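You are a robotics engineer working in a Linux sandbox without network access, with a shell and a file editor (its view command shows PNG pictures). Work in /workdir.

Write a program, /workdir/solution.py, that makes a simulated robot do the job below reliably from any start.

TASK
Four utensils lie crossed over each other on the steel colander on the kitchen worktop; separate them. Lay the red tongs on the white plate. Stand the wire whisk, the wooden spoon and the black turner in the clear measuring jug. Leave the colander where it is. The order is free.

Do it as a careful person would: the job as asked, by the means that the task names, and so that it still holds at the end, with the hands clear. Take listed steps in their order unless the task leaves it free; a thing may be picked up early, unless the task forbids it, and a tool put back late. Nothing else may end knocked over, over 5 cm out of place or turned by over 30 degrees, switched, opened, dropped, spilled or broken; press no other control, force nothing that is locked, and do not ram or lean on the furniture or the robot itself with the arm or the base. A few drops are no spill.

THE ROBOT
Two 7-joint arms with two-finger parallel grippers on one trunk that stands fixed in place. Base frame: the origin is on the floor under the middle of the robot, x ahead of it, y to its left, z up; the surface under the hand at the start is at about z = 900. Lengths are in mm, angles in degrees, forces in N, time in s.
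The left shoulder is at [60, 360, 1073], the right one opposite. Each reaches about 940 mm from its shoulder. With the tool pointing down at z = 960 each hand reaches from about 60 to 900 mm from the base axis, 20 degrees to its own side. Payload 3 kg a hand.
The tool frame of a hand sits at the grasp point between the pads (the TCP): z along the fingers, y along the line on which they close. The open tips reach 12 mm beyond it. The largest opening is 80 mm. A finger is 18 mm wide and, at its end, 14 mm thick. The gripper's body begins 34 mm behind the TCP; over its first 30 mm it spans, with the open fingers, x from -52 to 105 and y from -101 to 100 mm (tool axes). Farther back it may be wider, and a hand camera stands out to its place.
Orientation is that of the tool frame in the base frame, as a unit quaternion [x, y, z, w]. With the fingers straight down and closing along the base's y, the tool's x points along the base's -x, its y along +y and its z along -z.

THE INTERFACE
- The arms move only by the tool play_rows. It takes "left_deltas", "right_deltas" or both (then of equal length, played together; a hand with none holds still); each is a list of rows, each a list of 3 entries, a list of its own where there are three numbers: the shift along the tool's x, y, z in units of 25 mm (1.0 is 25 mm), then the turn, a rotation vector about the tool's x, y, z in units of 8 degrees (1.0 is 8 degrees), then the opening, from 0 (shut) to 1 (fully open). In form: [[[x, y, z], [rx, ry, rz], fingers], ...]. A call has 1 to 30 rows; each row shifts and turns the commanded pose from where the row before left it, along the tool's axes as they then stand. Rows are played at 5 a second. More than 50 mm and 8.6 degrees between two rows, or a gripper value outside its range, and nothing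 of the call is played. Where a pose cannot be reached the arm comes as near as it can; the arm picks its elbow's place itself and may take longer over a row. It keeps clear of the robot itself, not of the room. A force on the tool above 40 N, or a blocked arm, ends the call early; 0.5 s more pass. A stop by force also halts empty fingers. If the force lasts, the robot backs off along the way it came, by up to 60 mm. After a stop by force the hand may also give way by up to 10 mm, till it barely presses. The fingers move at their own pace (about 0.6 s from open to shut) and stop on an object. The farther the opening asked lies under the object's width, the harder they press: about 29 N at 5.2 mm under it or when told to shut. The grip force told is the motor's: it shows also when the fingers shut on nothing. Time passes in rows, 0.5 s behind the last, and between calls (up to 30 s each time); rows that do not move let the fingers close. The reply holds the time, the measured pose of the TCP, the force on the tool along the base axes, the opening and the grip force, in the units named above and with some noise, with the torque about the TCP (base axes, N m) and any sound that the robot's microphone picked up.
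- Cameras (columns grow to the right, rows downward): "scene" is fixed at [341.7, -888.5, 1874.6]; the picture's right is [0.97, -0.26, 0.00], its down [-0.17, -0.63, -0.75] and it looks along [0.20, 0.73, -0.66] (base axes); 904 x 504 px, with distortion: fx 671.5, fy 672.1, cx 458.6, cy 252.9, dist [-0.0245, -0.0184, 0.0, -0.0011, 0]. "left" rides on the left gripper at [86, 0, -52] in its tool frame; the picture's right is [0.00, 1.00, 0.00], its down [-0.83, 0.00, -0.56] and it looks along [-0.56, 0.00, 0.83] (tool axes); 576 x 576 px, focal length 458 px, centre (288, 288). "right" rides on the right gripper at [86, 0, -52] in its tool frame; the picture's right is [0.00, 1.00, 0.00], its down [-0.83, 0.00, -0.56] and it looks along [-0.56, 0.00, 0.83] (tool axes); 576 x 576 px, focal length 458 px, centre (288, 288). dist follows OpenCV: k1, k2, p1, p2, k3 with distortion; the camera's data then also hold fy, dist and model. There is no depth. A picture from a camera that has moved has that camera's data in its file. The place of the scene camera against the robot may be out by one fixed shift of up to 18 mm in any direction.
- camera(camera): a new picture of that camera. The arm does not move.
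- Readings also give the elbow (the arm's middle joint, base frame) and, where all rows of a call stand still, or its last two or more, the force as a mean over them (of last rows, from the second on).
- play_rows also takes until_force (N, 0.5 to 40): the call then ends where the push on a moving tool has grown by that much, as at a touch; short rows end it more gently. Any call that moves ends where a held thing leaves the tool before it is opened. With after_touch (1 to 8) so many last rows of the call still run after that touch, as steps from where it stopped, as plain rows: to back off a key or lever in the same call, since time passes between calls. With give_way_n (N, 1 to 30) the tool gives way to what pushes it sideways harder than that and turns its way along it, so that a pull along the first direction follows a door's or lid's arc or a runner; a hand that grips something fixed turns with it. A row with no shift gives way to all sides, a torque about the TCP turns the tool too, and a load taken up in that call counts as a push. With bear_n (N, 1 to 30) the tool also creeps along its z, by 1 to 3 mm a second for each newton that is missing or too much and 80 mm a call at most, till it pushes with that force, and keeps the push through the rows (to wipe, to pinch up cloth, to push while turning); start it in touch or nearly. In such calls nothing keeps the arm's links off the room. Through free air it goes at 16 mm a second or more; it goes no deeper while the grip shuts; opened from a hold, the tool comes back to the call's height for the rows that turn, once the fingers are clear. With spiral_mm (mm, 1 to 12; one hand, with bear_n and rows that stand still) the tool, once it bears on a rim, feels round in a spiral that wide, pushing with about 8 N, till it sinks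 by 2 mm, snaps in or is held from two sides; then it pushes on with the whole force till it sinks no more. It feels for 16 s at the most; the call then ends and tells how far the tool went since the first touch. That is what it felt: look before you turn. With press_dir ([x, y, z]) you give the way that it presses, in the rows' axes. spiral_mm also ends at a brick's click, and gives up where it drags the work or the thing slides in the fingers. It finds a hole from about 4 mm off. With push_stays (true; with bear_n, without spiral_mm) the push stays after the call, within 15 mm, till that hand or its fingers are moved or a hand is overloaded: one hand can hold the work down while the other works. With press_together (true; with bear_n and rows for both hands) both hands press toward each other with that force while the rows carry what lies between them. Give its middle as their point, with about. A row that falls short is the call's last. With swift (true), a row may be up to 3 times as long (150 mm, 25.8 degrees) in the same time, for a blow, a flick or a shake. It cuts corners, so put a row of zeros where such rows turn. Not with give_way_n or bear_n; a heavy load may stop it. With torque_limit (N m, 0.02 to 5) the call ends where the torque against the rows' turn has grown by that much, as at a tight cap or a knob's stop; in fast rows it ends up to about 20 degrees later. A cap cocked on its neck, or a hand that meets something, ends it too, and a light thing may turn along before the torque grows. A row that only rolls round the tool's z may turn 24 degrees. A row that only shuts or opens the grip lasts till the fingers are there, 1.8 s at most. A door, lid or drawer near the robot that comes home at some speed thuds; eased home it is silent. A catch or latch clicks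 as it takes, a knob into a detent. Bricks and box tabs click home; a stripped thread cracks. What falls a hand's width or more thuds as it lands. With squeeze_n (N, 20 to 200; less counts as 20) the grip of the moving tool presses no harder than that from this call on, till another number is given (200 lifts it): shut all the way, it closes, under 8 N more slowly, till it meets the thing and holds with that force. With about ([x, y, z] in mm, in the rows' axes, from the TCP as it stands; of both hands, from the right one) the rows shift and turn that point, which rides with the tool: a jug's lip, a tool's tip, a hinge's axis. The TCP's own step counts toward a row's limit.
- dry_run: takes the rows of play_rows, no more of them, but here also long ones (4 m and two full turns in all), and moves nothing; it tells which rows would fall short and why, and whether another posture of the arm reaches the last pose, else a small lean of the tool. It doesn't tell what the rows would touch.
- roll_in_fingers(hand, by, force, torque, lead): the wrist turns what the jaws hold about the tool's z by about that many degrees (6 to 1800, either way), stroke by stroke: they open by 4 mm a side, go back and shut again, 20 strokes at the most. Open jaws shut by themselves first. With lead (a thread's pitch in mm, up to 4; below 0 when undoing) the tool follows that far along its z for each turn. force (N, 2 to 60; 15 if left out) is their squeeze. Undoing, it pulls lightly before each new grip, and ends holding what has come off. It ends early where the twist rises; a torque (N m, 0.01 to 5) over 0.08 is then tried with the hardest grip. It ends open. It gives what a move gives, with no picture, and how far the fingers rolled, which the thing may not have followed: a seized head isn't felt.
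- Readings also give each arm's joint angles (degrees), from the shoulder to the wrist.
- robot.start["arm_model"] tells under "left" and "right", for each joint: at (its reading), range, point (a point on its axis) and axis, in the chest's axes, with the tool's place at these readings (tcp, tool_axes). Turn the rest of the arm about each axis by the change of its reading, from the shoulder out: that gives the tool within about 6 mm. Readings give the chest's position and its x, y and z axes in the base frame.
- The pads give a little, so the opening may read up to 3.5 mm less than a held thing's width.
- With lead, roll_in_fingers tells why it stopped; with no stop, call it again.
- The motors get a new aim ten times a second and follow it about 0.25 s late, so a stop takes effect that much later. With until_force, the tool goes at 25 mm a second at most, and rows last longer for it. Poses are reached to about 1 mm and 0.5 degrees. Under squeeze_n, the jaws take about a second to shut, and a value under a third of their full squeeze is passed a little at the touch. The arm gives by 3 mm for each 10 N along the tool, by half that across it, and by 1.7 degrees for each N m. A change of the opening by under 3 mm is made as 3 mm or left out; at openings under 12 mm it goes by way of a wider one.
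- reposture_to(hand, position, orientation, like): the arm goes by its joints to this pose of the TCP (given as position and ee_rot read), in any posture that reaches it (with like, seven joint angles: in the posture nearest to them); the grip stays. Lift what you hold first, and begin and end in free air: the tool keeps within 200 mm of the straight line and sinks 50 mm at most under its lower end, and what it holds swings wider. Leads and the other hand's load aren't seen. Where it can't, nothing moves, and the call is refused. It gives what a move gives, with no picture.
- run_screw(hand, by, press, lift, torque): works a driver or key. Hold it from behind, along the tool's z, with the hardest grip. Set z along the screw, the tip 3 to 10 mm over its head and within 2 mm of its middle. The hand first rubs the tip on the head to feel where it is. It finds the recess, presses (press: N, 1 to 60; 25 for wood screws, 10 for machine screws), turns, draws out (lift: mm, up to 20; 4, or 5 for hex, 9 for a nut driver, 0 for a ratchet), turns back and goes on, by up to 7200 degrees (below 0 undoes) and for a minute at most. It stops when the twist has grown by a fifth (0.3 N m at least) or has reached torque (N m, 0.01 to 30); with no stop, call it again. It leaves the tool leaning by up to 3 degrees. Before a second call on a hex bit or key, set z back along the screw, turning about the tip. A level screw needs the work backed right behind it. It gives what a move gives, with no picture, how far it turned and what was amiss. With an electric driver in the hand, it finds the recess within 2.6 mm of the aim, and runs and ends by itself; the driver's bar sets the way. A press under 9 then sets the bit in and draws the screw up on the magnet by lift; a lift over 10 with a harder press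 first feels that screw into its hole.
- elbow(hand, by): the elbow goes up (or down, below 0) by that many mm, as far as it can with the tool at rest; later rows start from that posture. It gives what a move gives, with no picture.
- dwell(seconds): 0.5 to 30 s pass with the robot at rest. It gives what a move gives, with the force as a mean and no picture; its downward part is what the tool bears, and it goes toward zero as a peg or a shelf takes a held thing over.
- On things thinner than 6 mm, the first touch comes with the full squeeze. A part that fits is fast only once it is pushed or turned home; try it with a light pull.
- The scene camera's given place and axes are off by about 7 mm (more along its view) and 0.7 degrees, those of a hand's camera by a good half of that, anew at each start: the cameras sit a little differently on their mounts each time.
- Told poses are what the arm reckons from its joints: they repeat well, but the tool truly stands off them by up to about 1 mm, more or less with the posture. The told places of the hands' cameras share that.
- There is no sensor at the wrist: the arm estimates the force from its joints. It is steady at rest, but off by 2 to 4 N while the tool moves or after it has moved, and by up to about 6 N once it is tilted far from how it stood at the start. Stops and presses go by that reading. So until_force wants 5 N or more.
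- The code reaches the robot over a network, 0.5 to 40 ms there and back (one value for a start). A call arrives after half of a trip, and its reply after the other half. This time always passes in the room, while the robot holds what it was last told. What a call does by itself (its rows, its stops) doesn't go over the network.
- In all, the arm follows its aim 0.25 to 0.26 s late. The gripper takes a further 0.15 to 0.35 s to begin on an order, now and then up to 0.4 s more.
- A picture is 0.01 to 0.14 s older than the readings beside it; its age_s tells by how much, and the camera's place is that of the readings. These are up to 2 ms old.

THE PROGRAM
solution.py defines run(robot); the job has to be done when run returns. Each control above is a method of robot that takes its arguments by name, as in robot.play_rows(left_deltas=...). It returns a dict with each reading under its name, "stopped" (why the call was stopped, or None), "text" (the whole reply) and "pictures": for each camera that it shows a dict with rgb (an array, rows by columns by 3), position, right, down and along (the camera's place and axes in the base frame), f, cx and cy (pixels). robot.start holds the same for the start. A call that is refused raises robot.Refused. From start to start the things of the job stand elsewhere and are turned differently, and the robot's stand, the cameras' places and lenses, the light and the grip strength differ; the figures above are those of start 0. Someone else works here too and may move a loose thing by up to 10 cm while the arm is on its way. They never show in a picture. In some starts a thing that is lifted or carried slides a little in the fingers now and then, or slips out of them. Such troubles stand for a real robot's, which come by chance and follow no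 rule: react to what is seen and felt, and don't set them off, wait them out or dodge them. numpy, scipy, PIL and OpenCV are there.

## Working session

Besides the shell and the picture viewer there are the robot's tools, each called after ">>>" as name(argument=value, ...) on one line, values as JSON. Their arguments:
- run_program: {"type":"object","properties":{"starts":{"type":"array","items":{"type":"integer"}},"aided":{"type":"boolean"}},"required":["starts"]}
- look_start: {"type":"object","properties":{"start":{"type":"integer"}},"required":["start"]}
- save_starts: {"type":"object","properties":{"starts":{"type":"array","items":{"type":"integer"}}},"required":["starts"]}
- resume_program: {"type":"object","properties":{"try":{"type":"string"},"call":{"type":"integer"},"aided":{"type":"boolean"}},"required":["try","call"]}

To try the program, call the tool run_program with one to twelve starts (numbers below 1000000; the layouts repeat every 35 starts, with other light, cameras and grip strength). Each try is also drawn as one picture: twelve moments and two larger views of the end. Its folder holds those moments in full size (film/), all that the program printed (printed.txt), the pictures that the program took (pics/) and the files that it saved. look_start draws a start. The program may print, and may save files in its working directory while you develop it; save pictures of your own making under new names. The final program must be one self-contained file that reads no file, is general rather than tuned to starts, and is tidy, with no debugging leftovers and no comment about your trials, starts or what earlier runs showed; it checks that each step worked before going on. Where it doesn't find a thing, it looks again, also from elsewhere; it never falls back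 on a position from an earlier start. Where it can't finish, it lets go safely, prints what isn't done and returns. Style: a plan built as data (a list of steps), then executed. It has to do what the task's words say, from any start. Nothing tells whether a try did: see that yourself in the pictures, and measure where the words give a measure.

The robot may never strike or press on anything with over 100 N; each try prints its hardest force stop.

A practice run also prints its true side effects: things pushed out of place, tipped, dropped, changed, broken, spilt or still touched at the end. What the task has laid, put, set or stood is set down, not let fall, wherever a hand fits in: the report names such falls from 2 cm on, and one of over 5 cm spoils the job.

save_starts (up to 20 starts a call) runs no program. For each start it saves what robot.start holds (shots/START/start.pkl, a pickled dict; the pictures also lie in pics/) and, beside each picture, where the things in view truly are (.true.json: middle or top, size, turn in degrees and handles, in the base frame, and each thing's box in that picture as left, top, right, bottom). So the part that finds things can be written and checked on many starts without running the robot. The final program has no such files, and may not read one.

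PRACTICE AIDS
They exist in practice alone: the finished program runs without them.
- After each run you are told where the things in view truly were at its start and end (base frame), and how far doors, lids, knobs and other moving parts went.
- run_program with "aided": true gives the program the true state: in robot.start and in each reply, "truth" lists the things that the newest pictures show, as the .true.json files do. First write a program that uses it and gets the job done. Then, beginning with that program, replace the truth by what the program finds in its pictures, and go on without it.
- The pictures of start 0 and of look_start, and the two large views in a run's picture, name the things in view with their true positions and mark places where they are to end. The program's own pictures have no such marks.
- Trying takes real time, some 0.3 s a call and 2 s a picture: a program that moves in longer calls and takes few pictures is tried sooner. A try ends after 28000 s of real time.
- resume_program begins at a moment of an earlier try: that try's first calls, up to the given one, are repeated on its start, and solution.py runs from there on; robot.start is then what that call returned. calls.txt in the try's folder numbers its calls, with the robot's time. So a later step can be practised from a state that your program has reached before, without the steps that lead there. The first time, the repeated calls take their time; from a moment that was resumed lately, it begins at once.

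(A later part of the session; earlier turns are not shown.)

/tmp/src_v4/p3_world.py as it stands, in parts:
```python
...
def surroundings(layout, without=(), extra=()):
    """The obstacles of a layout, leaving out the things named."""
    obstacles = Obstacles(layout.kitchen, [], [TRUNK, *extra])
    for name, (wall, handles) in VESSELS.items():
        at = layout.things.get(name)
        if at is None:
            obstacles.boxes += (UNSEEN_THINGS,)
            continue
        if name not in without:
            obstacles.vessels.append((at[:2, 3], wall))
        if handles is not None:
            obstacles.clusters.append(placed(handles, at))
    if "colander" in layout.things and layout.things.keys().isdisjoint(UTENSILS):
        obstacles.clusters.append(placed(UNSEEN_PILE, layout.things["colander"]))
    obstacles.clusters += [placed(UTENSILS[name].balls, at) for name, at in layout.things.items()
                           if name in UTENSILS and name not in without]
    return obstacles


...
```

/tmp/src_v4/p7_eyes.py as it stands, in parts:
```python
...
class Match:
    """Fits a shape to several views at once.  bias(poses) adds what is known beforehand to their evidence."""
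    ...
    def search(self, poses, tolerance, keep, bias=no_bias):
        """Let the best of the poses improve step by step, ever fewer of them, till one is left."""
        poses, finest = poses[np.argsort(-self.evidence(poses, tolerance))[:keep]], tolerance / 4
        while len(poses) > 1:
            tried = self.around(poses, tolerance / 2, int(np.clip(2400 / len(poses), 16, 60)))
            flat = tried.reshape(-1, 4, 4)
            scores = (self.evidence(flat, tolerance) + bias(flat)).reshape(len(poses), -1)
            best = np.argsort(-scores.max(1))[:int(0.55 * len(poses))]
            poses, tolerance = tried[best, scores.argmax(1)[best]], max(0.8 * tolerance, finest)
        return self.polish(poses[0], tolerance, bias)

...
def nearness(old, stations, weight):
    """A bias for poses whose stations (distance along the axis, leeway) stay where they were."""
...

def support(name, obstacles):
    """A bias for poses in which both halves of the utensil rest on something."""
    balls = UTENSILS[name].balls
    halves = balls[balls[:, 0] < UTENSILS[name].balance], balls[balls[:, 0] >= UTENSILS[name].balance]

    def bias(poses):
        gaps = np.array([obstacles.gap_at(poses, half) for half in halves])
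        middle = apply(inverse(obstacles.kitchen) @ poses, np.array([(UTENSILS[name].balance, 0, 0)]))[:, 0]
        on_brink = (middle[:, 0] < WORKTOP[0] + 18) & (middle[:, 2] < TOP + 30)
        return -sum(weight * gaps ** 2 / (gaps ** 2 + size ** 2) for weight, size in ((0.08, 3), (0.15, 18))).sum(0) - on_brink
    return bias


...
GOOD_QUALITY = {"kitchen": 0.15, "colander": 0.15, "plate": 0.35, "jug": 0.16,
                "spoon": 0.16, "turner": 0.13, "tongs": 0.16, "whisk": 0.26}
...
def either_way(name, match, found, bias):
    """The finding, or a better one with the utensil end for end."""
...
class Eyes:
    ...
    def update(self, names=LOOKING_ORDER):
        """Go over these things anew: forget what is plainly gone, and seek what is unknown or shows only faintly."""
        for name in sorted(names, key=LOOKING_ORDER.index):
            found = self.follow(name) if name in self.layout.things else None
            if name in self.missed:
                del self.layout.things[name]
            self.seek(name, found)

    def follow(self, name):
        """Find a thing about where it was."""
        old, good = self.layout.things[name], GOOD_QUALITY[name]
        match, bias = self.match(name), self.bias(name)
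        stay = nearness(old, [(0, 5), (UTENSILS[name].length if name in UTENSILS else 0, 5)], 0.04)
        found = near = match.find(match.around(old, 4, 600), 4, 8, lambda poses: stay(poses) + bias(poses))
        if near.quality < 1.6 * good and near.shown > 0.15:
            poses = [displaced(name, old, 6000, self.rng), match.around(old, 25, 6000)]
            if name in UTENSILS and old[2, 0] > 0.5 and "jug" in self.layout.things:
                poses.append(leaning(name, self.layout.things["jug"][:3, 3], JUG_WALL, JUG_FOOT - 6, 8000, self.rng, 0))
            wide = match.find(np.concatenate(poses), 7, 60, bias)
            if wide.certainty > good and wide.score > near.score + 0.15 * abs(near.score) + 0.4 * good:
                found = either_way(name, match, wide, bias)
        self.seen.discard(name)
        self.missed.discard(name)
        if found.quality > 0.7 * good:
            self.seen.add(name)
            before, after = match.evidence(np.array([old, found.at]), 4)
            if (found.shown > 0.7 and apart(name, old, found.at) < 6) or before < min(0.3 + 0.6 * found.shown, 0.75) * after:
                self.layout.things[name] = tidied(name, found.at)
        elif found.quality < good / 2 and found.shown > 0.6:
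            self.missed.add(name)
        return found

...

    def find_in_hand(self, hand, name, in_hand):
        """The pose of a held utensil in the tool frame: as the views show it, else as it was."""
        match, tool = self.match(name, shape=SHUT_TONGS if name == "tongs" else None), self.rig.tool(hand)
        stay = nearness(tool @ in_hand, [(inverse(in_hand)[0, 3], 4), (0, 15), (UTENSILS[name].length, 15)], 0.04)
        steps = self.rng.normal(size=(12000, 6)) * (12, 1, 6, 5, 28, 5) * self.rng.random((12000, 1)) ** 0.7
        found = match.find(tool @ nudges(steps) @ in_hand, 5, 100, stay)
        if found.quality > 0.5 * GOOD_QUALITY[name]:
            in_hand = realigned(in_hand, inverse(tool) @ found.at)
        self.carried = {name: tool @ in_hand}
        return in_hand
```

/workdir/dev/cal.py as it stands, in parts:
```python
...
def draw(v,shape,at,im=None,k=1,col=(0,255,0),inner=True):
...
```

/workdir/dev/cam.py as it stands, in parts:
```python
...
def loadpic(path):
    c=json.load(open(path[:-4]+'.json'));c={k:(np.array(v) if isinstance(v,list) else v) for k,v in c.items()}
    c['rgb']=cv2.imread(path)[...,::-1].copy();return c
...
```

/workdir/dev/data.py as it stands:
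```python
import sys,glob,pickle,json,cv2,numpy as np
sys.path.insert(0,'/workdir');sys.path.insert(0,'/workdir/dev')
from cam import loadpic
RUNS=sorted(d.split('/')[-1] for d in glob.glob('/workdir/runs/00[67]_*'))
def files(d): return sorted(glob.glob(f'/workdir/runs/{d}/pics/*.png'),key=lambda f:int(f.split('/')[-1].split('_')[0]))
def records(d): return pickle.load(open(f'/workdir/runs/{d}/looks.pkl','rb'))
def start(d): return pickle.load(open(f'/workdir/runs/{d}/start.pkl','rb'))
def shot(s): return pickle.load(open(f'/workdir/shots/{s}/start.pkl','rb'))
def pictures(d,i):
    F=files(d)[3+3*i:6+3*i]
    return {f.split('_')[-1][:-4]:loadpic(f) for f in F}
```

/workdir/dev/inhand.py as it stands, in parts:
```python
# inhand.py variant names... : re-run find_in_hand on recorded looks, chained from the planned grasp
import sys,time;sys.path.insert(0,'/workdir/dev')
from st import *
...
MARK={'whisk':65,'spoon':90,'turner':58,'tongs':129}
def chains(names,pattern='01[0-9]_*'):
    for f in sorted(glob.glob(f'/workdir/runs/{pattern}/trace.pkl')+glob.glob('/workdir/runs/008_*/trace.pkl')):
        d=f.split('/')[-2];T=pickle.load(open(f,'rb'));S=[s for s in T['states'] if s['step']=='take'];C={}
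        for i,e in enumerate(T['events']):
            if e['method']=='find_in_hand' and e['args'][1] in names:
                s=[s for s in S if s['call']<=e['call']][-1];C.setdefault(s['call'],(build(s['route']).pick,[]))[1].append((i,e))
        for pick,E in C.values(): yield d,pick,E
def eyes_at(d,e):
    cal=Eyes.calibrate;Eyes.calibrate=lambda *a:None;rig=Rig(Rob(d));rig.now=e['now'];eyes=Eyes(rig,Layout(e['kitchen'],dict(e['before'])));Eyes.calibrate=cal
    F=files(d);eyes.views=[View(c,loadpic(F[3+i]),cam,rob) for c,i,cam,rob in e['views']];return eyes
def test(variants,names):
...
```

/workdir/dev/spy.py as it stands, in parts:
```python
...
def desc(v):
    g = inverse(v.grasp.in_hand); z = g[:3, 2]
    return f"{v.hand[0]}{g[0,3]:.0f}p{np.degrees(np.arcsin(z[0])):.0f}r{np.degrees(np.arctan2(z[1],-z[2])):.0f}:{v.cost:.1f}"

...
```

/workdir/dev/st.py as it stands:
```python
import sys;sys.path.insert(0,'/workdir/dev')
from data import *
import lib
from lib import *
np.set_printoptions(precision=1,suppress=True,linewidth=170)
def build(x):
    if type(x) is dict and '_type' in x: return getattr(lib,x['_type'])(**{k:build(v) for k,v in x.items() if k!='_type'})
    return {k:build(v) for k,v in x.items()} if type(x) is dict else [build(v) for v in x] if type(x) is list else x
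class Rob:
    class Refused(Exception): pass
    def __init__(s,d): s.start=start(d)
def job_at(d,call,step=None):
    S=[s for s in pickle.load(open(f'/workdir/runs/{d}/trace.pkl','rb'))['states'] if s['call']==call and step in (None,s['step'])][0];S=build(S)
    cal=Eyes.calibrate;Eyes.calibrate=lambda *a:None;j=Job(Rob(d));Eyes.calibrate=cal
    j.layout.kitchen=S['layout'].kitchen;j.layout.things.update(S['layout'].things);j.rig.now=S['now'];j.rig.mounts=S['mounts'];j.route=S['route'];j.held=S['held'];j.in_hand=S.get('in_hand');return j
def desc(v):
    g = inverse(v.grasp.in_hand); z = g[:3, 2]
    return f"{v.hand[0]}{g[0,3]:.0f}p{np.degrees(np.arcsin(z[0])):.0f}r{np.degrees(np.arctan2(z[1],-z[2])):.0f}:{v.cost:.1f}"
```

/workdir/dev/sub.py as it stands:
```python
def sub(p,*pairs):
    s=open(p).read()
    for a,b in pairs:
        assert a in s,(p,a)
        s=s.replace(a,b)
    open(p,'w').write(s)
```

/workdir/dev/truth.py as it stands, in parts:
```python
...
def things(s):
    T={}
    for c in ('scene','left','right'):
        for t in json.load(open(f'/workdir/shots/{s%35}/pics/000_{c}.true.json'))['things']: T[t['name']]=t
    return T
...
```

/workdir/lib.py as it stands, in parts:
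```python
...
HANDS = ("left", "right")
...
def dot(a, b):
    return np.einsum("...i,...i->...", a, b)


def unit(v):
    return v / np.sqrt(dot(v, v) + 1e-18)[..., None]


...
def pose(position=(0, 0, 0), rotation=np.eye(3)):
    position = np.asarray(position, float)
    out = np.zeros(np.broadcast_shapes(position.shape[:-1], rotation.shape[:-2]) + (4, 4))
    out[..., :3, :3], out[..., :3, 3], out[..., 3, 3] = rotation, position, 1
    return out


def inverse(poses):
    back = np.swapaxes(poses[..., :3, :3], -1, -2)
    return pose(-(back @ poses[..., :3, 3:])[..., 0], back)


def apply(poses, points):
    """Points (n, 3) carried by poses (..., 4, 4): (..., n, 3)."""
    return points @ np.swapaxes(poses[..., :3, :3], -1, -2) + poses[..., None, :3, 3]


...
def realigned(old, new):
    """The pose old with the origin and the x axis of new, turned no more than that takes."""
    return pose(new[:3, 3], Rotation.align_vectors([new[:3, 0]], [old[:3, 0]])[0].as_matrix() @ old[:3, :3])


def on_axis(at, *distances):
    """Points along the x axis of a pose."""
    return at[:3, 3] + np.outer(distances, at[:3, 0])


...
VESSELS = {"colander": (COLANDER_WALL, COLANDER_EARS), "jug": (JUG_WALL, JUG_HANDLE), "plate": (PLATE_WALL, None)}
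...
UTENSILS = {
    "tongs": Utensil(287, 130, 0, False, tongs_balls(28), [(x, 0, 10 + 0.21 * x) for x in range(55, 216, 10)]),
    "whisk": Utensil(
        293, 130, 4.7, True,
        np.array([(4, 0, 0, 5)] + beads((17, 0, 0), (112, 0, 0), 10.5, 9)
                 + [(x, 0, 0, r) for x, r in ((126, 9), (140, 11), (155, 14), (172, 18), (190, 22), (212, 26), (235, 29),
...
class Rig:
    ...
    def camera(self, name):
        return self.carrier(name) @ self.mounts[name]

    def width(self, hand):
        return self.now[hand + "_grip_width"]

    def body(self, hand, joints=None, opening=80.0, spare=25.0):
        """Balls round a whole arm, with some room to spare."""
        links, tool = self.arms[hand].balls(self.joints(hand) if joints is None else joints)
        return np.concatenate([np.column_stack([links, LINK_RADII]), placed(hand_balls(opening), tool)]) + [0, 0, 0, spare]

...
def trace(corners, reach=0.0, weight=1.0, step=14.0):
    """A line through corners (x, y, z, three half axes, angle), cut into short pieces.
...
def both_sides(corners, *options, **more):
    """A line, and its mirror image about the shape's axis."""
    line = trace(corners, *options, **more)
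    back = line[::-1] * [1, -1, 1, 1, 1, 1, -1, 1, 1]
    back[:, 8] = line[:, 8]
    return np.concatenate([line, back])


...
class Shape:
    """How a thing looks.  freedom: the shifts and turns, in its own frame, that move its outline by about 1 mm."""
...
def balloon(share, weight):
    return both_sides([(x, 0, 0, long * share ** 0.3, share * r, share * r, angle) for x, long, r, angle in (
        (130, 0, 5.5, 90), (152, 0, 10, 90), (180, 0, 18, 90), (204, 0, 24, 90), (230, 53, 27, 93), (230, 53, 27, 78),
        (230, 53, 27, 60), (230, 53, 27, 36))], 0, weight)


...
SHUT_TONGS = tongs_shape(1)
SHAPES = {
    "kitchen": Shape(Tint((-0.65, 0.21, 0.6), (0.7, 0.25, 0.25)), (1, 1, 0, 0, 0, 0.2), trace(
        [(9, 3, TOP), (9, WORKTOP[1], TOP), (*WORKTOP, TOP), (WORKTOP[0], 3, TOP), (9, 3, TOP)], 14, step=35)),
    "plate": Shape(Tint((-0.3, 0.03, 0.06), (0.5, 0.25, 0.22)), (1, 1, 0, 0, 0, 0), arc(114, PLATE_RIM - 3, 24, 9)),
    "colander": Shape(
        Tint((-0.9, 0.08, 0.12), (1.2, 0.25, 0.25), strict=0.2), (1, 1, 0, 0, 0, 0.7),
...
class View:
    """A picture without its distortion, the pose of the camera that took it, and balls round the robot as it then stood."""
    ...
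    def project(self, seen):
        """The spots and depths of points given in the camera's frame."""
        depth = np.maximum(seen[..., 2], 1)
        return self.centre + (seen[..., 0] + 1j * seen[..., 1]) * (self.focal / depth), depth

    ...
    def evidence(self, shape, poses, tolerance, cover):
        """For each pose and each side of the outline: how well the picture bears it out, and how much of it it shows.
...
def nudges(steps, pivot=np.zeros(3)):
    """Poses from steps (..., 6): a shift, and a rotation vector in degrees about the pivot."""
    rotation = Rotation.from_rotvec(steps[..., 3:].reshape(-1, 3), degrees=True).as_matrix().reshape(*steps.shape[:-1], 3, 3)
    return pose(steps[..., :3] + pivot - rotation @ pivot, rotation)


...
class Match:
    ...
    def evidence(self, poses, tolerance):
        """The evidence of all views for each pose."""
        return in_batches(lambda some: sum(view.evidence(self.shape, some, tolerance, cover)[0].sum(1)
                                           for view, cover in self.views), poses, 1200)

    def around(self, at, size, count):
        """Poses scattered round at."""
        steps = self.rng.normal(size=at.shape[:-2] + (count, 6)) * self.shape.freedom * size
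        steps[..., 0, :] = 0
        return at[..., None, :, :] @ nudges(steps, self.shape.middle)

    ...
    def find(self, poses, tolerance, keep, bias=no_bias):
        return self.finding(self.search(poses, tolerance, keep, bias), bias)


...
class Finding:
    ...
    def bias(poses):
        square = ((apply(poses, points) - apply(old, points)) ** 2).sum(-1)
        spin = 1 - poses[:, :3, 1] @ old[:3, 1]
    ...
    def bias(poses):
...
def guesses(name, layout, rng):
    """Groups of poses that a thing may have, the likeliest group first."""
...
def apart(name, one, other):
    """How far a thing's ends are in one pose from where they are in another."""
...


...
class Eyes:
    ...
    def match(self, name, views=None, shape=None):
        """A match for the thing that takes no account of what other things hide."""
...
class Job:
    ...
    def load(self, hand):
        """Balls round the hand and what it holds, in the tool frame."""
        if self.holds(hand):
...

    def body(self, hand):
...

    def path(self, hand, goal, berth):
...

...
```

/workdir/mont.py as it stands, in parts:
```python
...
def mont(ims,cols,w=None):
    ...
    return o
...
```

View /workdir/v/ov.png

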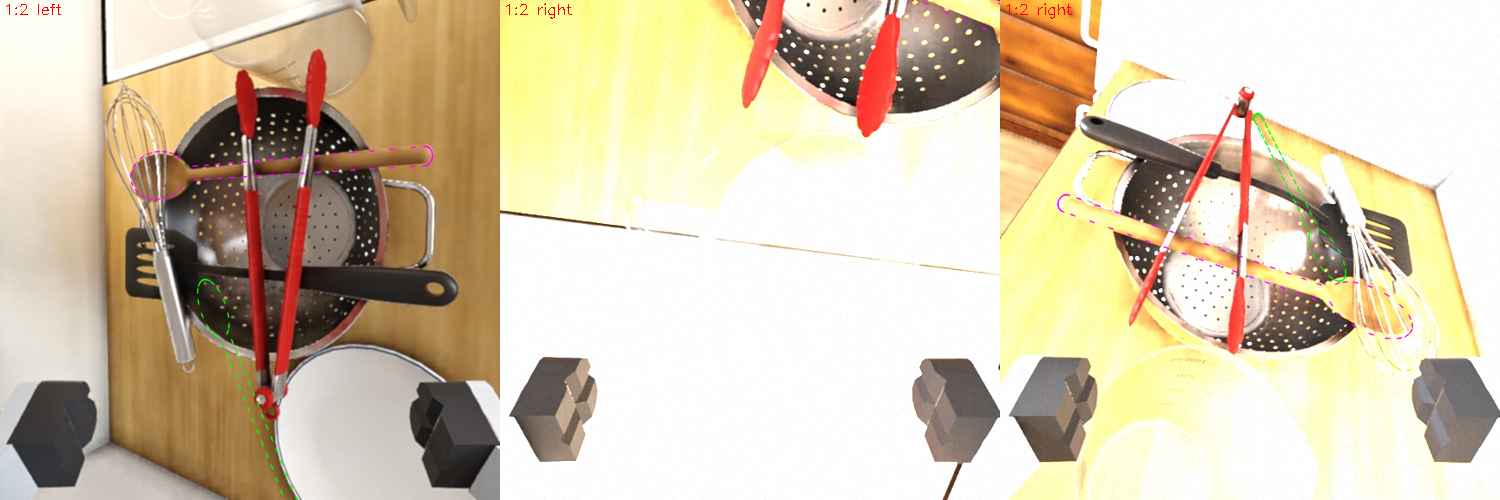

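```bash
cd /workdir && export OMP_NUM_THREADS=1 OPENBLAS_NUM_THREADS=1 && cat > /tmp/a6.py <<'E'
import sys,time,re;sys.path.insert(0,'/workdir/dev')
from inhand import *
d='012_start1';T=pickle.load(open(f'/workdir/runs/{d}/trace.pkl','rb'));e=T['events'][1];n='spoon';t=e['truth'][n]
for a,s,sh,q in e['found'][n]: print(round(apart(n,a,t)),round(s,2),round(sh,2),round(q,2))
e2=T['events'][2]
for ev in (e,e2):
    eyes=eyes_at(d,ev);eyes.layout.things={k:v for k,v in ev['est'].items() if k in VESSELS};m=eyes.match(n);b=eyes.bias(n)
    f=m.find(m.around(t,3,500),4,20,b);print('true',apart(n,f.at,t),f.score,f.shown,f.quality)
    for v,c in m.views: print(v.name,np.round(v.evidence(m.shape,f.at[None],1.0,c)[:,0].sum(1),2).tolist(),np.round(v.evidence(m.shape,f.at[None],8.0,c)[:,0].sum(1),2).tolist(), 'median',np.median(v.rgb.reshape(-1,3),0))
    for k in range(3):
        f=m.find(next(guesses(n,eyes.layout,eyes.rng)),8,200,b);print('search',apart(n,f.at,t),f.score,f.shown,f.quality)
E
python3 /tmp/a6.py; cat > /tmp/a7.py <<'E'
import sys,time,re;sys.path.insert(0,'/workdir/dev')
from st import *
import collections
Q=collections.defaultdict(list)
for f in sorted(glob.glob('/workdir/runs/01[0-9]*/trace.pkl')+glob.glob('/workdir/runs/00[89]*/trace.pkl')):
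    d=f.split('/')[-2];T=pickle.load(open(f,'rb'))
    for i,e in enumerate(T['events']):
        if e['method']!='update': continue
        for n,F in e['found'].items():
            if n in UTENSILS and n in e['truth']:
                t=e['truth'][n]
                for a,s,sh,q in F:
                    er=np.linalg.norm(on_axis(a,20,130)-on_axis(t,20,130),axis=1).max()
                    mid=np.linalg.norm(on_axis(a,150)-on_axis(t,150))
                    Q[n,'right' if er<15 else 'wrong' if mid>70 else 'other'].append(min(q,s/(sh+.5)))
for k in sorted(Q):
    if k[1]!='other': v=np.sort(Q[k]);print(k,len(v),(v[:8] if k[1]=='right' else v[-8:]).round(2).tolist(),np.median(v).round(2))
E
python3 /tmp/a7.py
```

```text
13 0.31 3.38 0.16
339 -0.35 1.26 -0.28
462 0.39 1.93 0.12
420 0.43 1.9 0.18
439 0.38 2.01 0.11
466 0.33 1.96 0.09
true 6.961011818899307 0.2949632168396125 3.339312 0.18889455
left [0.0, 0.0] [0.0, 0.0] median [184. 164. 157.]
right [0.07000000029802322, 0.8799999952316284] [-0.019999999552965164, 0.8799999952316284] median [254. 253. 250.]
scene [0.14000000059604645, 0.4399999976158142] [0.17000000178813934, 0.4399999976158142] median [170. 166. 159.]
left [0.49000000953674316, 1.0] [0.4300000071525574, 1.0] median [179. 141.  95.]
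right [0.009999999776482582, 0.07000000029802322] [0.0, 0.07000000029802322] median [255. 254. 252.]
right [-0.029999999329447746, 0.9399999976158142] [0.029999999329447746, 0.9399999976158142] median [254. 254. 210.]
search 12.742897694196023 0.2979917401412223 3.3990192 0.15540443
search 12.747883032566875 0.2985783321834232 3.3990302 0.1551427
search 6.917612114749752 0.29455790934228687 3.3398347 0.18788609
true 8.787439181527235 0.4350223465785322 3.4149408 0.18907847
left [0.0, 0.0] [0.0, 0.0] median [184. 164. 157.]
right [0.18000000715255737, 0.9800000190734863] [0.05999999865889549, 0.9800000190734863] median [254. 253. 250.]
scene [0.20000000298023224, 0.4399999976158142] [0.20000000298023224, 0.4399999976158142] median [170. 166. 159.]
left [0.4000000059604645, 1.0] [0.3499999940395355, 1.0] median [179. 141.  95.]
right [0.0, 0.05999999865889549] [0.0, 0.05999999865889549] median [255. 254. 252.]
right [0.05000000074505806, 0.9399999976158142] [0.019999999552965164, 0.9399999976158142] median [254. 254. 210.]
search 9.00029347670533 0.43864239027205587 3.4150403 0.19428433
search 9.00050074428363 0.4409506426021458 3.4150167 0.19544713
search 9.019157023299478 0.4378094525514623 3.4150288 0.19373699
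('spoon', 'right') 43 [0.08, 0.16, 0.16, 0.2, 0.21, 0.21, 0.22, 0.22] 0.37
('spoon', 'wrong') 37 [0.17, 0.18, 0.18, 0.19, 0.22, 0.38, 0.49, 0.54] 0.12
('tongs', 'right') 44 [0.11, 0.18, 0.18, 0.19, 0.21, 0.21, 0.22, 0.25] 0.36
('tongs', 'wrong') 15 [-0.12, -0.11, -0.09, -0.07, -0.0, 0.02, 0.07, 0.07] -0.12
('turner', 'right') 44 [0.14, 0.16, 0.17, 0.18, 0.2, 0.2, 0.21, 0.21] 0.34
('turner', 'wrong') 16 [0.01, 0.05, 0.08, 0.08, 0.09, 0.1, 0.14, 0.15] 0.01
('whisk', 'right') 51 [0.24, 0.27, 0.3, 0.3, 0.3, 0.31, 0.31, 0.32] 0.37
('whisk', 'wrong') 67 [0.24, 0.24, 0.24, 0.24, 0.29, 0.29, 0.29, 0.31] 0.14
```

```bash
cd /workdir && export OMP_NUM_THREADS=1 OPENBLAS_NUM_THREADS=1 && python3 - <<'E'
import sys;sys.path.insert(0,'dev')
from sub import sub
sub('src/p3_world.py',
("""    if "colander" in layout.things and layout.things.keys().isdisjoint(UTENSILS):""",
 """    if "colander" in layout.things and not without and layout.things.keys().isdisjoint(UTENSILS):"""))
sub('src/p7_eyes.py',
("""def support(name, obstacles):""",
'''def pinched(tool, in_hand):
    """A bias for poses in which a held utensil has done no more than turn and slide between the pads."""
    def crossing(local):
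        axis, origin = local[..., :3, 0], local[..., :3, 3]
        return origin - dot(origin, axis)[..., None] * axis

    def bias(poses):
        local = inverse(tool) @ poses
        off = (crossing(local) - crossing(in_hand) * [1, 0, 1]) / [8, 2.5, 8]
        return -0.02 * ((local[:, 1, 0] / 0.07) ** 2 + dot(off, off))
    return bias


def support(name, obstacles):'''),
("""        poses, finest = poses[np.argsort(-self.evidence(poses, tolerance))[:keep]], tolerance / 4
""","""        poses, finest = poses[np.argsort(-self.evidence(poses, tolerance))[:keep]], tolerance / 4
"""),
(""""spoon": 0.16, "turner\"""",""""spoon": 0.18, "turner\""""),
("""            if name in self.missed:
                del self.layout.things[name]
""","""            if found and name in self.missed:
                del self.layout.things[name]
"""),
("""            if wide.certainty > good and wide.score > near.score + 0.15 * abs(near.score) + 0.4 * good:
                found = either_way(name, match, wide, bias)
""","""            if wide.certainty > good and wide.shown > 0.45 and wide.score > near.score + 0.15 * abs(near.score) + 0.4 * good:
                found = wide
"""))
s=open('src/p7_eyes.py').read()
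s=s[:s.index("    def find_in_hand")]+'''    def find_in_hand(self, hand, name, old):
        """The pose of a held utensil in the tool frame, and whether the views leave no doubt of it."""
        views = [view for view in self.views if (view.name, name) != (hand, "whisk")]      # its wires are a maze from close by
        match, tool = self.match(name, views, SHUT_TONGS if name == "tongs" else None), self.rig.tool(hand)
        stay = nearness(tool @ old, [(inverse(old)[0, 3], 4), (0, 15), (UTENSILS[name].length, 15)], 0.04)
        pinch = pinched(tool, old)
        steps = self.rng.normal(size=(12000, 6)) * (12, 1, 5, 3, 35, 3) * self.rng.random((12000, 1)) ** 0.6
        found = match.find(tool @ nudges(steps) @ old, 5, 100, lambda poses: stay(poses) + pinch(poses))
        new = realigned(old, inverse(tool) @ found.at) if found.quality > 0.5 * GOOD_QUALITY[name] else old
        self.carried = {name: tool @ new}
        return new, found.quality > GOOD_QUALITY[name] and found.shown > 0.5 and apart(name, old, new) < 15
'''
open('src/p7_eyes.py','w').write(s)
sub('dev/inhand.py',("eyes.views=[View(c,loadpic(F[3+i]),cam,rob) for c,i,cam,rob in e['views']]","R=np.concatenate([rig.body(h,opening=rig.width(h),spare=0) for h in HANDS]);eyes.views=[View(c,loadpic(F[3+i]),cam,R if len(e['views'])==3 else rob) for c,i,cam,rob in e['views']]"))
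E
python3 build.py dev/spy.py; cat > /tmp/ih3.py <<'E'
import sys;sys.path.insert(0,'/workdir/dev')
from inhand import *
FF=[];_f=Match.find
def find(s,*a,**k): f=_f(s,*a,**k);FF.append(f);return f
Match.find=find
for d,pick,E in chains(sys.argv[1:],'01[12]_*' if sys.argv[1]!='whisk' else '01[0-9]_*'):
    n=E[0][1]['args'][1];cur=pick.grasp.in_hand;row=[]
    for i,e in E[:9]:
        eyes=eyes_at(d,e);tool=eyes.rig.tool(pick.hand);t=on_axis(inverse(tool)@e['truth'][n],MARK[n])[0]
        cur,sure=eyes.find_in_hand(pick.hand,n,cur);p=on_axis(cur,MARK[n]-{'whisk':4}.get(n,0))[0]
        row.append(f"{np.linalg.norm((p-t)*[1,n!='tongs',1]):.0f}{'' if sure else '?'}(q{FF[-1].quality*100:.0f}/{FF[-1].shown:.1f})")
    print(d[:3],d[9:],E[0][0],n[:2],desc(pick)[:-4],*row,flush=True)
E
(timeout 550 python3 /tmp/ih3.py whisk > /tmp/o1.txt 2>&1 &  timeout 550 python3 /tmp/ih3.py spoon turner tongs > /tmp/o2.txt 2>&1; wait); cat /tmp/o1.txt /tmp/o2.txt
```

```text
008 0 11 wh l190p0r-20 3(q45/1.2) 6(q37/1.2) 6(q49/0.8) 6(q38/0.8)
008 3 11 wh r250p0r40 4?(q39/1.2) 2(q34/1.1) 2(q39/1.1) 2(q42/1.2) 1(q43/1.1)
008 5 11 wh r230p-10r30 11(q37/1.5) 9(q32/1.2)
010 1 18 wh r250p0r30 8?(q37/1.3) 9(q40/1.1) 7(q39/1.0)
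010 10 12 wh r250p10r30 4?(q32/1.1) 4(q36/1.3) 5(q40/1.3) 7(q37/1.1)
010 2 11 wh r216p-20r20 3(q27/1.5) 2(q48/1.1) 2(q36/1.5) 2(q38/1.3)
010 4 4 wh l240p0r-20 2(q55/1.0) 10(q29/0.8)
010 6 17 wh r230p0r-20 9?(q24/1.0) 10?(q25/1.0)
010 7 15 wh r230p10r30 60?(q13/1.4)
010 8 11 wh r215p0r30 6?(q26/0.8) 7?(q17/0.7)
010 9 11 wh r215p0r30 6?(q21/1.3) 7(q29/1.0)
011 4 4 wh l240p0r-20 4?(q53/1.5)
011 4 21 wh r202p-10r-20 31?(q7/0.4) 2?(q59/1.7) 2(q62/1.6) 4(q50/1.6)
011 6 13 wh r240p0r-20 7(q40/0.6) 6?(q31/1.0) 5(q31/0.9)
012 1 17 wh r230p0r30 20?(q37/0.9) 22(q31/0.9) 4?(q21/1.3) 5?(q25/1.3) 11?(q21/1.0) 11(q33/1.0) 12?(q24/0.9)
012 11 13 wh r250p-30r50 4(q43/1.1) 4(q38/1.3) 7(q30/1.2)
012 12 22 wh r28p10r40 4(q50/1.0) 2(q47/0.6) 2(q44/0.6)
012 12 41 wh r202p0r0 6?(q18/0.3) 10?(q11/0.4) 8(q27/1.4) 10(q28/1.3) 2(q35/1.5) 1(q41/1.4)
012 14 13 wh r230p-10r30 42?(q26/0.8) 42?(q23/0.8) 3?(q38/1.4) 12(q32/1.0) 38?(q24/1.3) 51?(q17/1.3) 51?(q31/1.4) 32?(q29/1.2) 26?(q25/1.2)
012 15 13 wh r230p-10r30 7(q55/0.9) 9?(q22/0.6) 4?(q27/0.9) 4?(q7/0.8)
012 16 13 wh r230p-10r30 2(q41/0.9) 1(q39/1.3) 2(q33/0.9)
012 17 13 wh r250p-30r30 6?(q61/1.1) 4(q46/1.1) 15?(q23/1.1) 4?(q53/1.0) 5(q45/1.0) 4(q51/1.0)
012 7 15 wh r215p0r30 116?(q9/0.2) 242?(q22/0.3) 9?(q44/1.6) 10(q43/1.6) 7(q40/1.4)
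008 0 4 to r175p30r-10 9(q26/1.2) 9(q24/1.3)
008 0 26 tu l201p-30r0 1?(q47/1.4) 6(q51/1.4) 8(q51/1.6)
008 0 35 sp l258p-10r10 1(q55/1.4) 4(q59/1.5)
008 3 4 to r155p-30r0 10(q34/1.3) 9(q36/1.2)
008 3 24 sp r200p10r20 4(q54/1.5) 4(q54/1.2)
008 3 31 tu r141p20r0 3(q56/0.6) 4(q56/0.6)
008 3 38 tu r202p-10r0 4?(q46/1.6) 2(q51/1.8) 2(q52/1.7)
008 5 4 to r155p-20r0 9(q46/1.0) 9(q51/1.0)
008 5 18 sp r181p-10r10 2(q52/1.5) 4(q47/1.2)
008 5 25 tu r181p-10r20 4(q42/1.8) 3(q33/1.8)
011 4 12 to r75p40r-10 10(q24/1.1) 12(q28/1.3) 12(q28/1.3)
011 4 32 tu r181p-10r-30 8(q63/0.8) 1(q63/1.6) 2(q64/1.6)
011 4 41 sp l258p-30r10 1(q34/0.9) 2(q60/1.0) 4(q61/0.9)
011 6 4 to r74p20r-20 10?(q15/0.9) 10?(q15/1.1) 10(q16/1.1)
011 6 22 sp r191p-20r0 1(q68/0.7) 1(q56/1.2) 2(q59/1.1)
011 6 31 tu r201p-20r20 2(q37/0.6) 1(q54/1.0) 1(q53/1.0)
012 1 4 to r155p20r10 13(q34/1.0) 11(q38/0.9) 10(q31/0.8)
012 11 4 to l155p-10r0 11?(q53/1.5) 11(q67/1.3) 11(q59/1.3)
012 11 22 sp r181p0r30 1(q68/1.4) 2(q64/1.4) 1(q69/1.4)
012 11 31 tu r181p10r20 3(q67/0.7) 3(q42/1.2) 1(q40/1.2)
012 12 4 to r73p30r-20 7?(q50/1.2) 7(q52/1.2) 10(q43/1.3) 9(q42/1.3)
012 12 31 tu l201p-30r0 3(q71/1.5) 3(q43/1.9) 5(q48/1.8)
012 12 60 to r115p0r0 4(q39/0.8) 11(q64/1.2) 11(q65/1.2)
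012 12 72 sp r152p-10r10 3(q61/0.7) 3(q67/0.7) 2(q72/0.7)
012 12 88 to r115p0r0 10(q63/0.8)
012 12 94 sp r201p0r0 4?(q62/0.4) 2(q52/1.8) 2(q57/1.5)
012 14 4 to r155p0r0 12(q42/1.4) 12(q31/1.2) 11(q28/1.2)
012 14 43 sp r181p-10r10 2(q72/1.4) 2(q63/1.2) 3(q65/1.1)
012 14 52 tu l181p10r0 3(q69/1.4) 1(q49/1.4) 1(q54/1.4)
012 15 4 to r155p-10r0 10(q37/0.7) 10(q35/0.7) 9(q38/0.7)
012 15 24 sp r201p10r10 1(q72/1.2) 1(q77/1.1) 1(q79/1.1)
012 15 33 tu r201p10r20 3(q62/1.1) 1(q51/0.9) 2(q42/0.8)
012 16 4 to r155p-10r0 9(q34/1.4) 11(q41/1.3) 10(q42/1.3)
012 16 22 sp r201p10r10 2(q66/1.3) 2(q68/1.6) 3(q72/1.6)
012 16 31 tu r181p10r10 2(q68/1.6) 2(q55/1.7) 1(q46/1.6)
012 17 4 to r155p-10r0 10(q32/1.3) 8(q34/1.4) 8(q27/1.4)
012 7 4 to l155p0r0 9?(q46/1.7) 10(q24/0.8) 10(q59/1.5) 10(q45/1.4)
012 7 28 sp r181p0r20 2(q66/1.0) 1(q66/1.3) 2(q67/1.3)
012 7 37 tu l181p10r0 1(q66/1.7) 2(q51/1.4) 2(q45/1.4)
```

```bash
cd /workdir && export OMP_NUM_THREADS=1 OPENBLAS_NUM_THREADS=1 && cat > /tmp/ih4.py <<'E'
import sys;sys.path.insert(0,'/workdir/dev')
from inhand import *
from cal import draw,mont
ims=[];S=430
for arg in sys.argv[1:]:
  run,which=arg.split(':');which=list(map(int,which.split(',')))
  for d,pick,E in chains(['whisk'],run):
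    if d!=run: continue
    n='whisk';cur=pick.grasp.in_hand
    for k,(i,e) in enumerate(E[:max(which)+1]):
        eyes=eyes_at(d,e);tool=eyes.rig.tool(pick.hand)
        cur,sure=eyes.find_in_hand(pick.hand,n,cur)
        if k in which:
            h=on_axis(e['truth'][n],65)[0];x=unit(tool[:3,3]-h);tr=realigned(tool@cur,pose(h-61*x,np.column_stack([x,x,x])))
            for v in eyes.views:
                if v.name==pick.hand: continue
                kk=S/250 if v.name=='scene' else S/576
                im=draw(v,SHAPES[n],tr,None,kk,(255,0,255),False);draw(v,SHAPES[n],tool@cur,im,kk,(0,255,0),False)
                if v.name=='scene':
                    z=v.project(apply(inverse(v.camera)@tr,SHAPES[n].middle[None]))[0][0]*kk;im=np.pad(im,((S//2,S),(S//2,S),(0,0)));im=im[int(z.imag):int(z.imag)+S,int(z.real):int(z.real)+S].copy()
                cv2.putText(im,f'{d[9:]}:{i} {v.name} {abs(unit(tool[:3,3]-v.camera[:3,3])@tool[:3,1]):.1f}',(3,14),0,.5,(0,0,255));ims.append(im[:S,:S])
cv2.imwrite('/workdir/v/ov.png',mont(ims,4))
E
python3 /tmp/ih4.py 012_start14:0,4,6,7 012_start1:1 012_start17:2
```

```text
(no output)
```

View /workdir/v/ov.png

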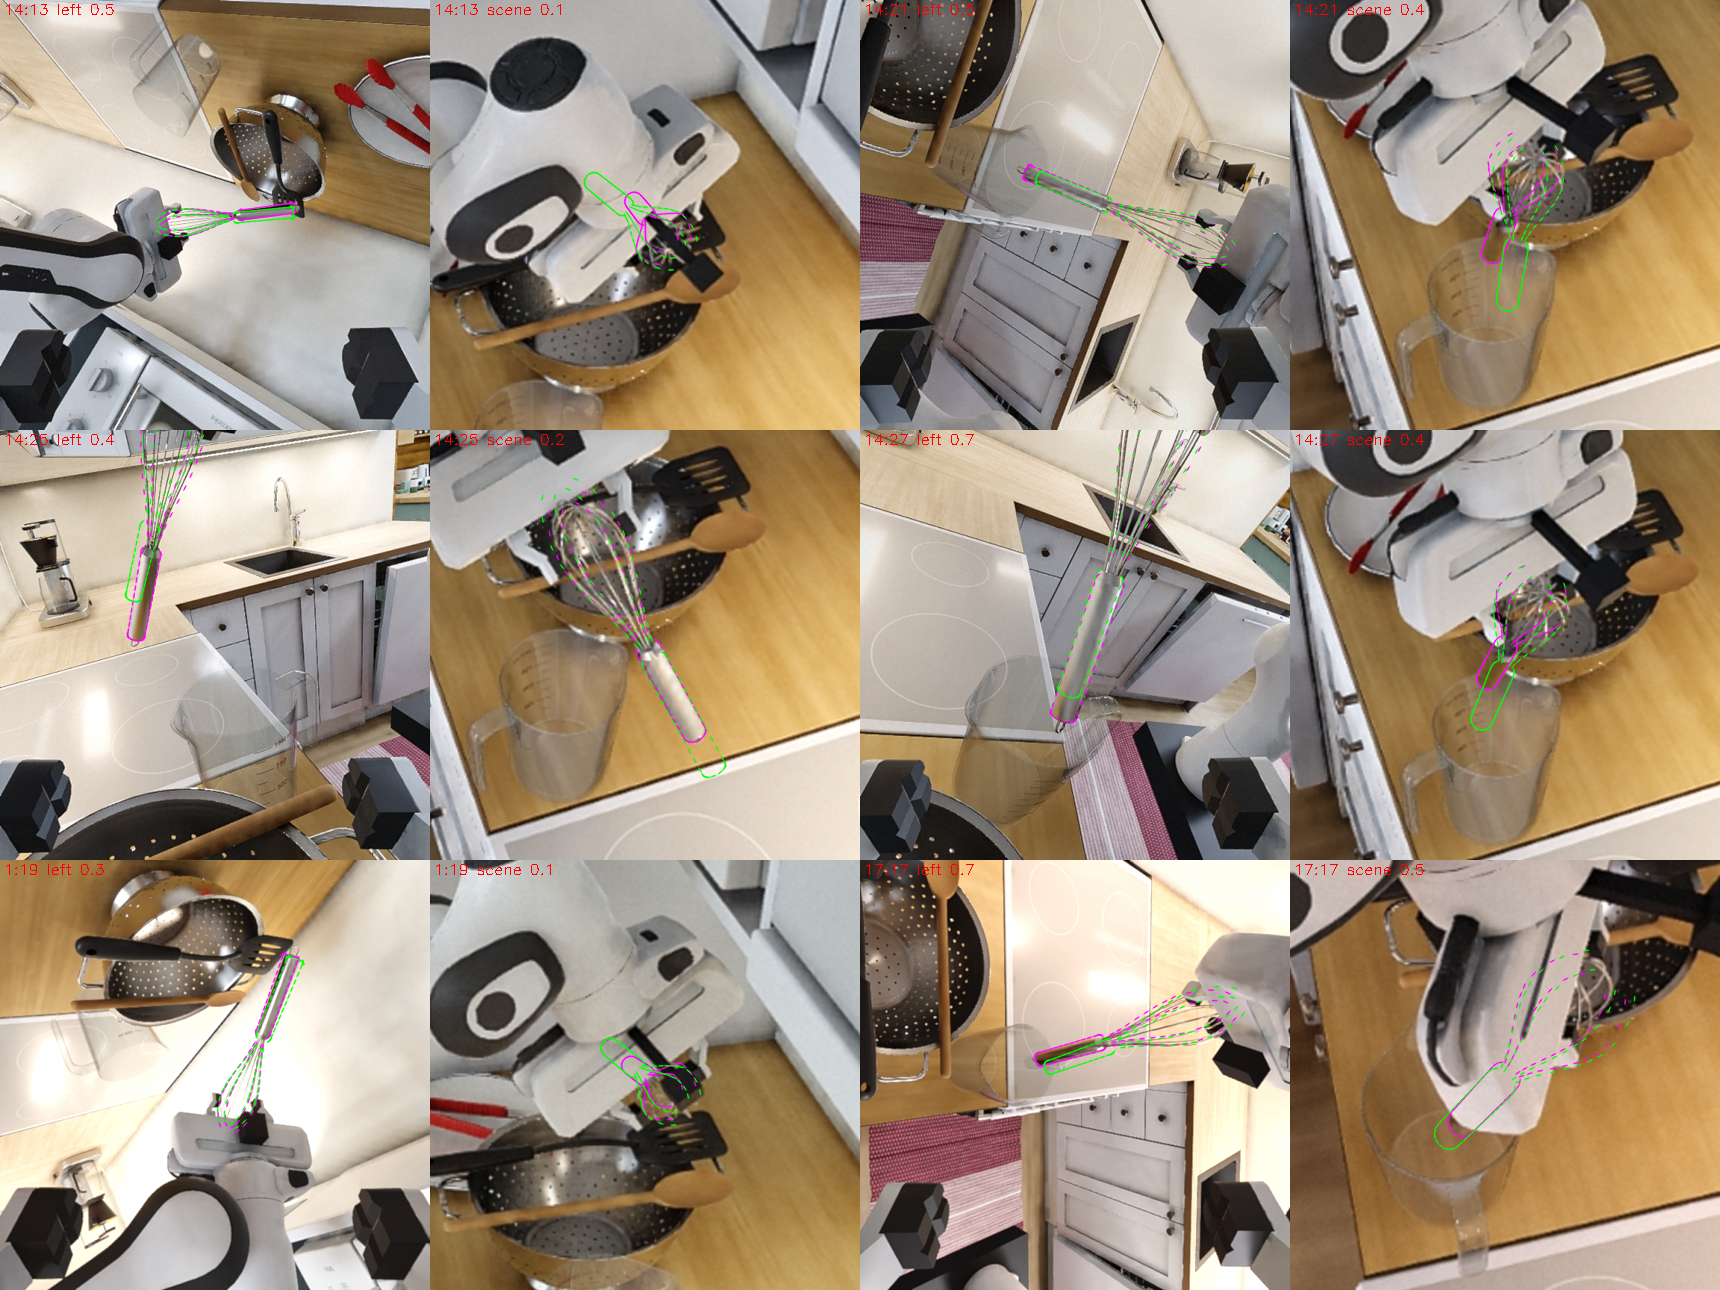

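```bash
cd /workdir && export OMP_NUM_THREADS=1 OPENBLAS_NUM_THREADS=1 && cat > /tmp/ih5.py <<'E'
import sys;sys.path.insert(0,'/workdir/dev')
from inhand import *
FF=[];_f=Match.find
def find(s,*a,**k): f=_f(s,*a,**k);FF.append(f);return f
Match.find=find
def shape(reach,hw,bw):
    return Shape(SHAPES['whisk'].tint,(1.4, 1, 1, 0, 0.5, 0.5),
        both_sides([(11, 0, 0, 1, 10, 10, 180), (11, 0, 0, 1, 10, 10, 90), (117, 0, 0, 0, 10, 10, 90)], reach,hw, step=10),
        both_sides([(117, 0, 0, 5, 10, 10, 90), (117, 0, 0, 5, 10, 10, 45)], reach,hw), balloon(1, bw), balloon(0.55, 0.4*bw))
SHAPES['whisk']={'e':shape(0,1,1),'e2':shape(0,2,1)}[sys.argv[1]];errs=[]
for d,pick,E in chains(['whisk']):
    n=E[0][1]['args'][1];cur=pick.grasp.in_hand;row=[];er=[]
    for i,e in E[:12]:
        eyes=eyes_at(d,e);tool=eyes.rig.tool(pick.hand);t=on_axis(inverse(tool)@e['truth'][n],MARK[n])[0]
        cur,sure=eyes.find_in_hand(pick.hand,n,cur);p=on_axis(cur,MARK[n]-{'whisk':4}.get(n,0))[0];er.append(np.linalg.norm(p-t))
        row.append(f"{er[-1]:.0f}{'' if sure else '?'}(q{FF[-1].quality*100:.0f}/{FF[-1].shown:.1f})")
    errs+=er
    if max(er)>8: print(d[:3],d[9:],E[0][0],n[:2],desc(pick)[:-4],*row,flush=True)
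print(len(errs),np.percentile(errs,[50,75,90,97]))
E
(timeout 550 python3 /tmp/ih5.py e > /tmp/o1.txt 2>&1 &  timeout 550 python3 /tmp/ih5.py e2 > /tmp/o2.txt 2>&1; wait); cat /tmp/o1.txt /tmp/o2.txt
```

```text
010 7 15 wh r230p10r30 59?(q18/1.4)
011 4 21 wh r202p-10r-20 30?(q15/0.4) 2?(q60/1.7) 3(q61/1.6) 1(q58/1.6)
012 1 17 wh r230p0r30 18?(q44/0.9) 18(q49/0.9) 3?(q29/1.3) 5(q43/1.3) 6(q40/1.1) 7?(q25/0.9) 5(q32/0.9)
012 14 13 wh r230p-10r30 25?(q48/0.7) 25(q54/0.8) 3?(q53/1.4) 5(q55/1.0) 3(q36/1.1) 3(q43/1.1) 2(q56/1.4) 2(q46/1.0) 1(q50/1.1) 3(q70/1.0) 1(q63/1.1) 1(q64/1.0)
012 7 15 wh r215p0r30 208?(q20/0.6) 206?(q7/1.2) 1?(q55/1.5) 2(q54/1.5) 2(q51/1.3)
88 [ 3.   4.6  6.6 41.5]
010 7 15 wh r230p10r30 58?(q16/1.4)
011 4 21 wh r202p-10r-20 29?(q18/0.5) 2?(q62/1.7) 3(q61/1.7) 2(q59/1.6)
011 6 13 wh r240p0r-20 14(q43/0.5) 1?(q47/1.0) 1(q50/0.9)
012 1 17 wh r230p0r30 9?(q47/1.0) 10(q52/1.0) 2?(q28/1.4) 4(q44/1.3) 5(q39/1.1) 5?(q21/1.0) 5(q31/1.0)
012 14 13 wh r230p-10r30 23?(q49/0.7) 24(q56/0.8) 3?(q51/1.4) 1(q59/1.0) 3(q34/1.1) 3(q44/1.1) 2(q57/1.4) 2(q51/1.1) 2(q53/1.1) 3(q68/1.0) 0(q64/1.1) 1(q64/1.0)
012 17 13 wh r250p-30r30 5?(q52/1.2) 4(q48/1.2) 2?(q41/1.0) 4(q64/1.0) 3(q60/1.0) 10(q63/1.0)
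012 7 15 wh r215p0r30 208?(q22/0.7) 321?(q18/1.4) 204?(q19/1.8) 254?(q29/1.7) 262?(q22/1.8)
88 [  2.8   4.6  16.6 225.7]
```

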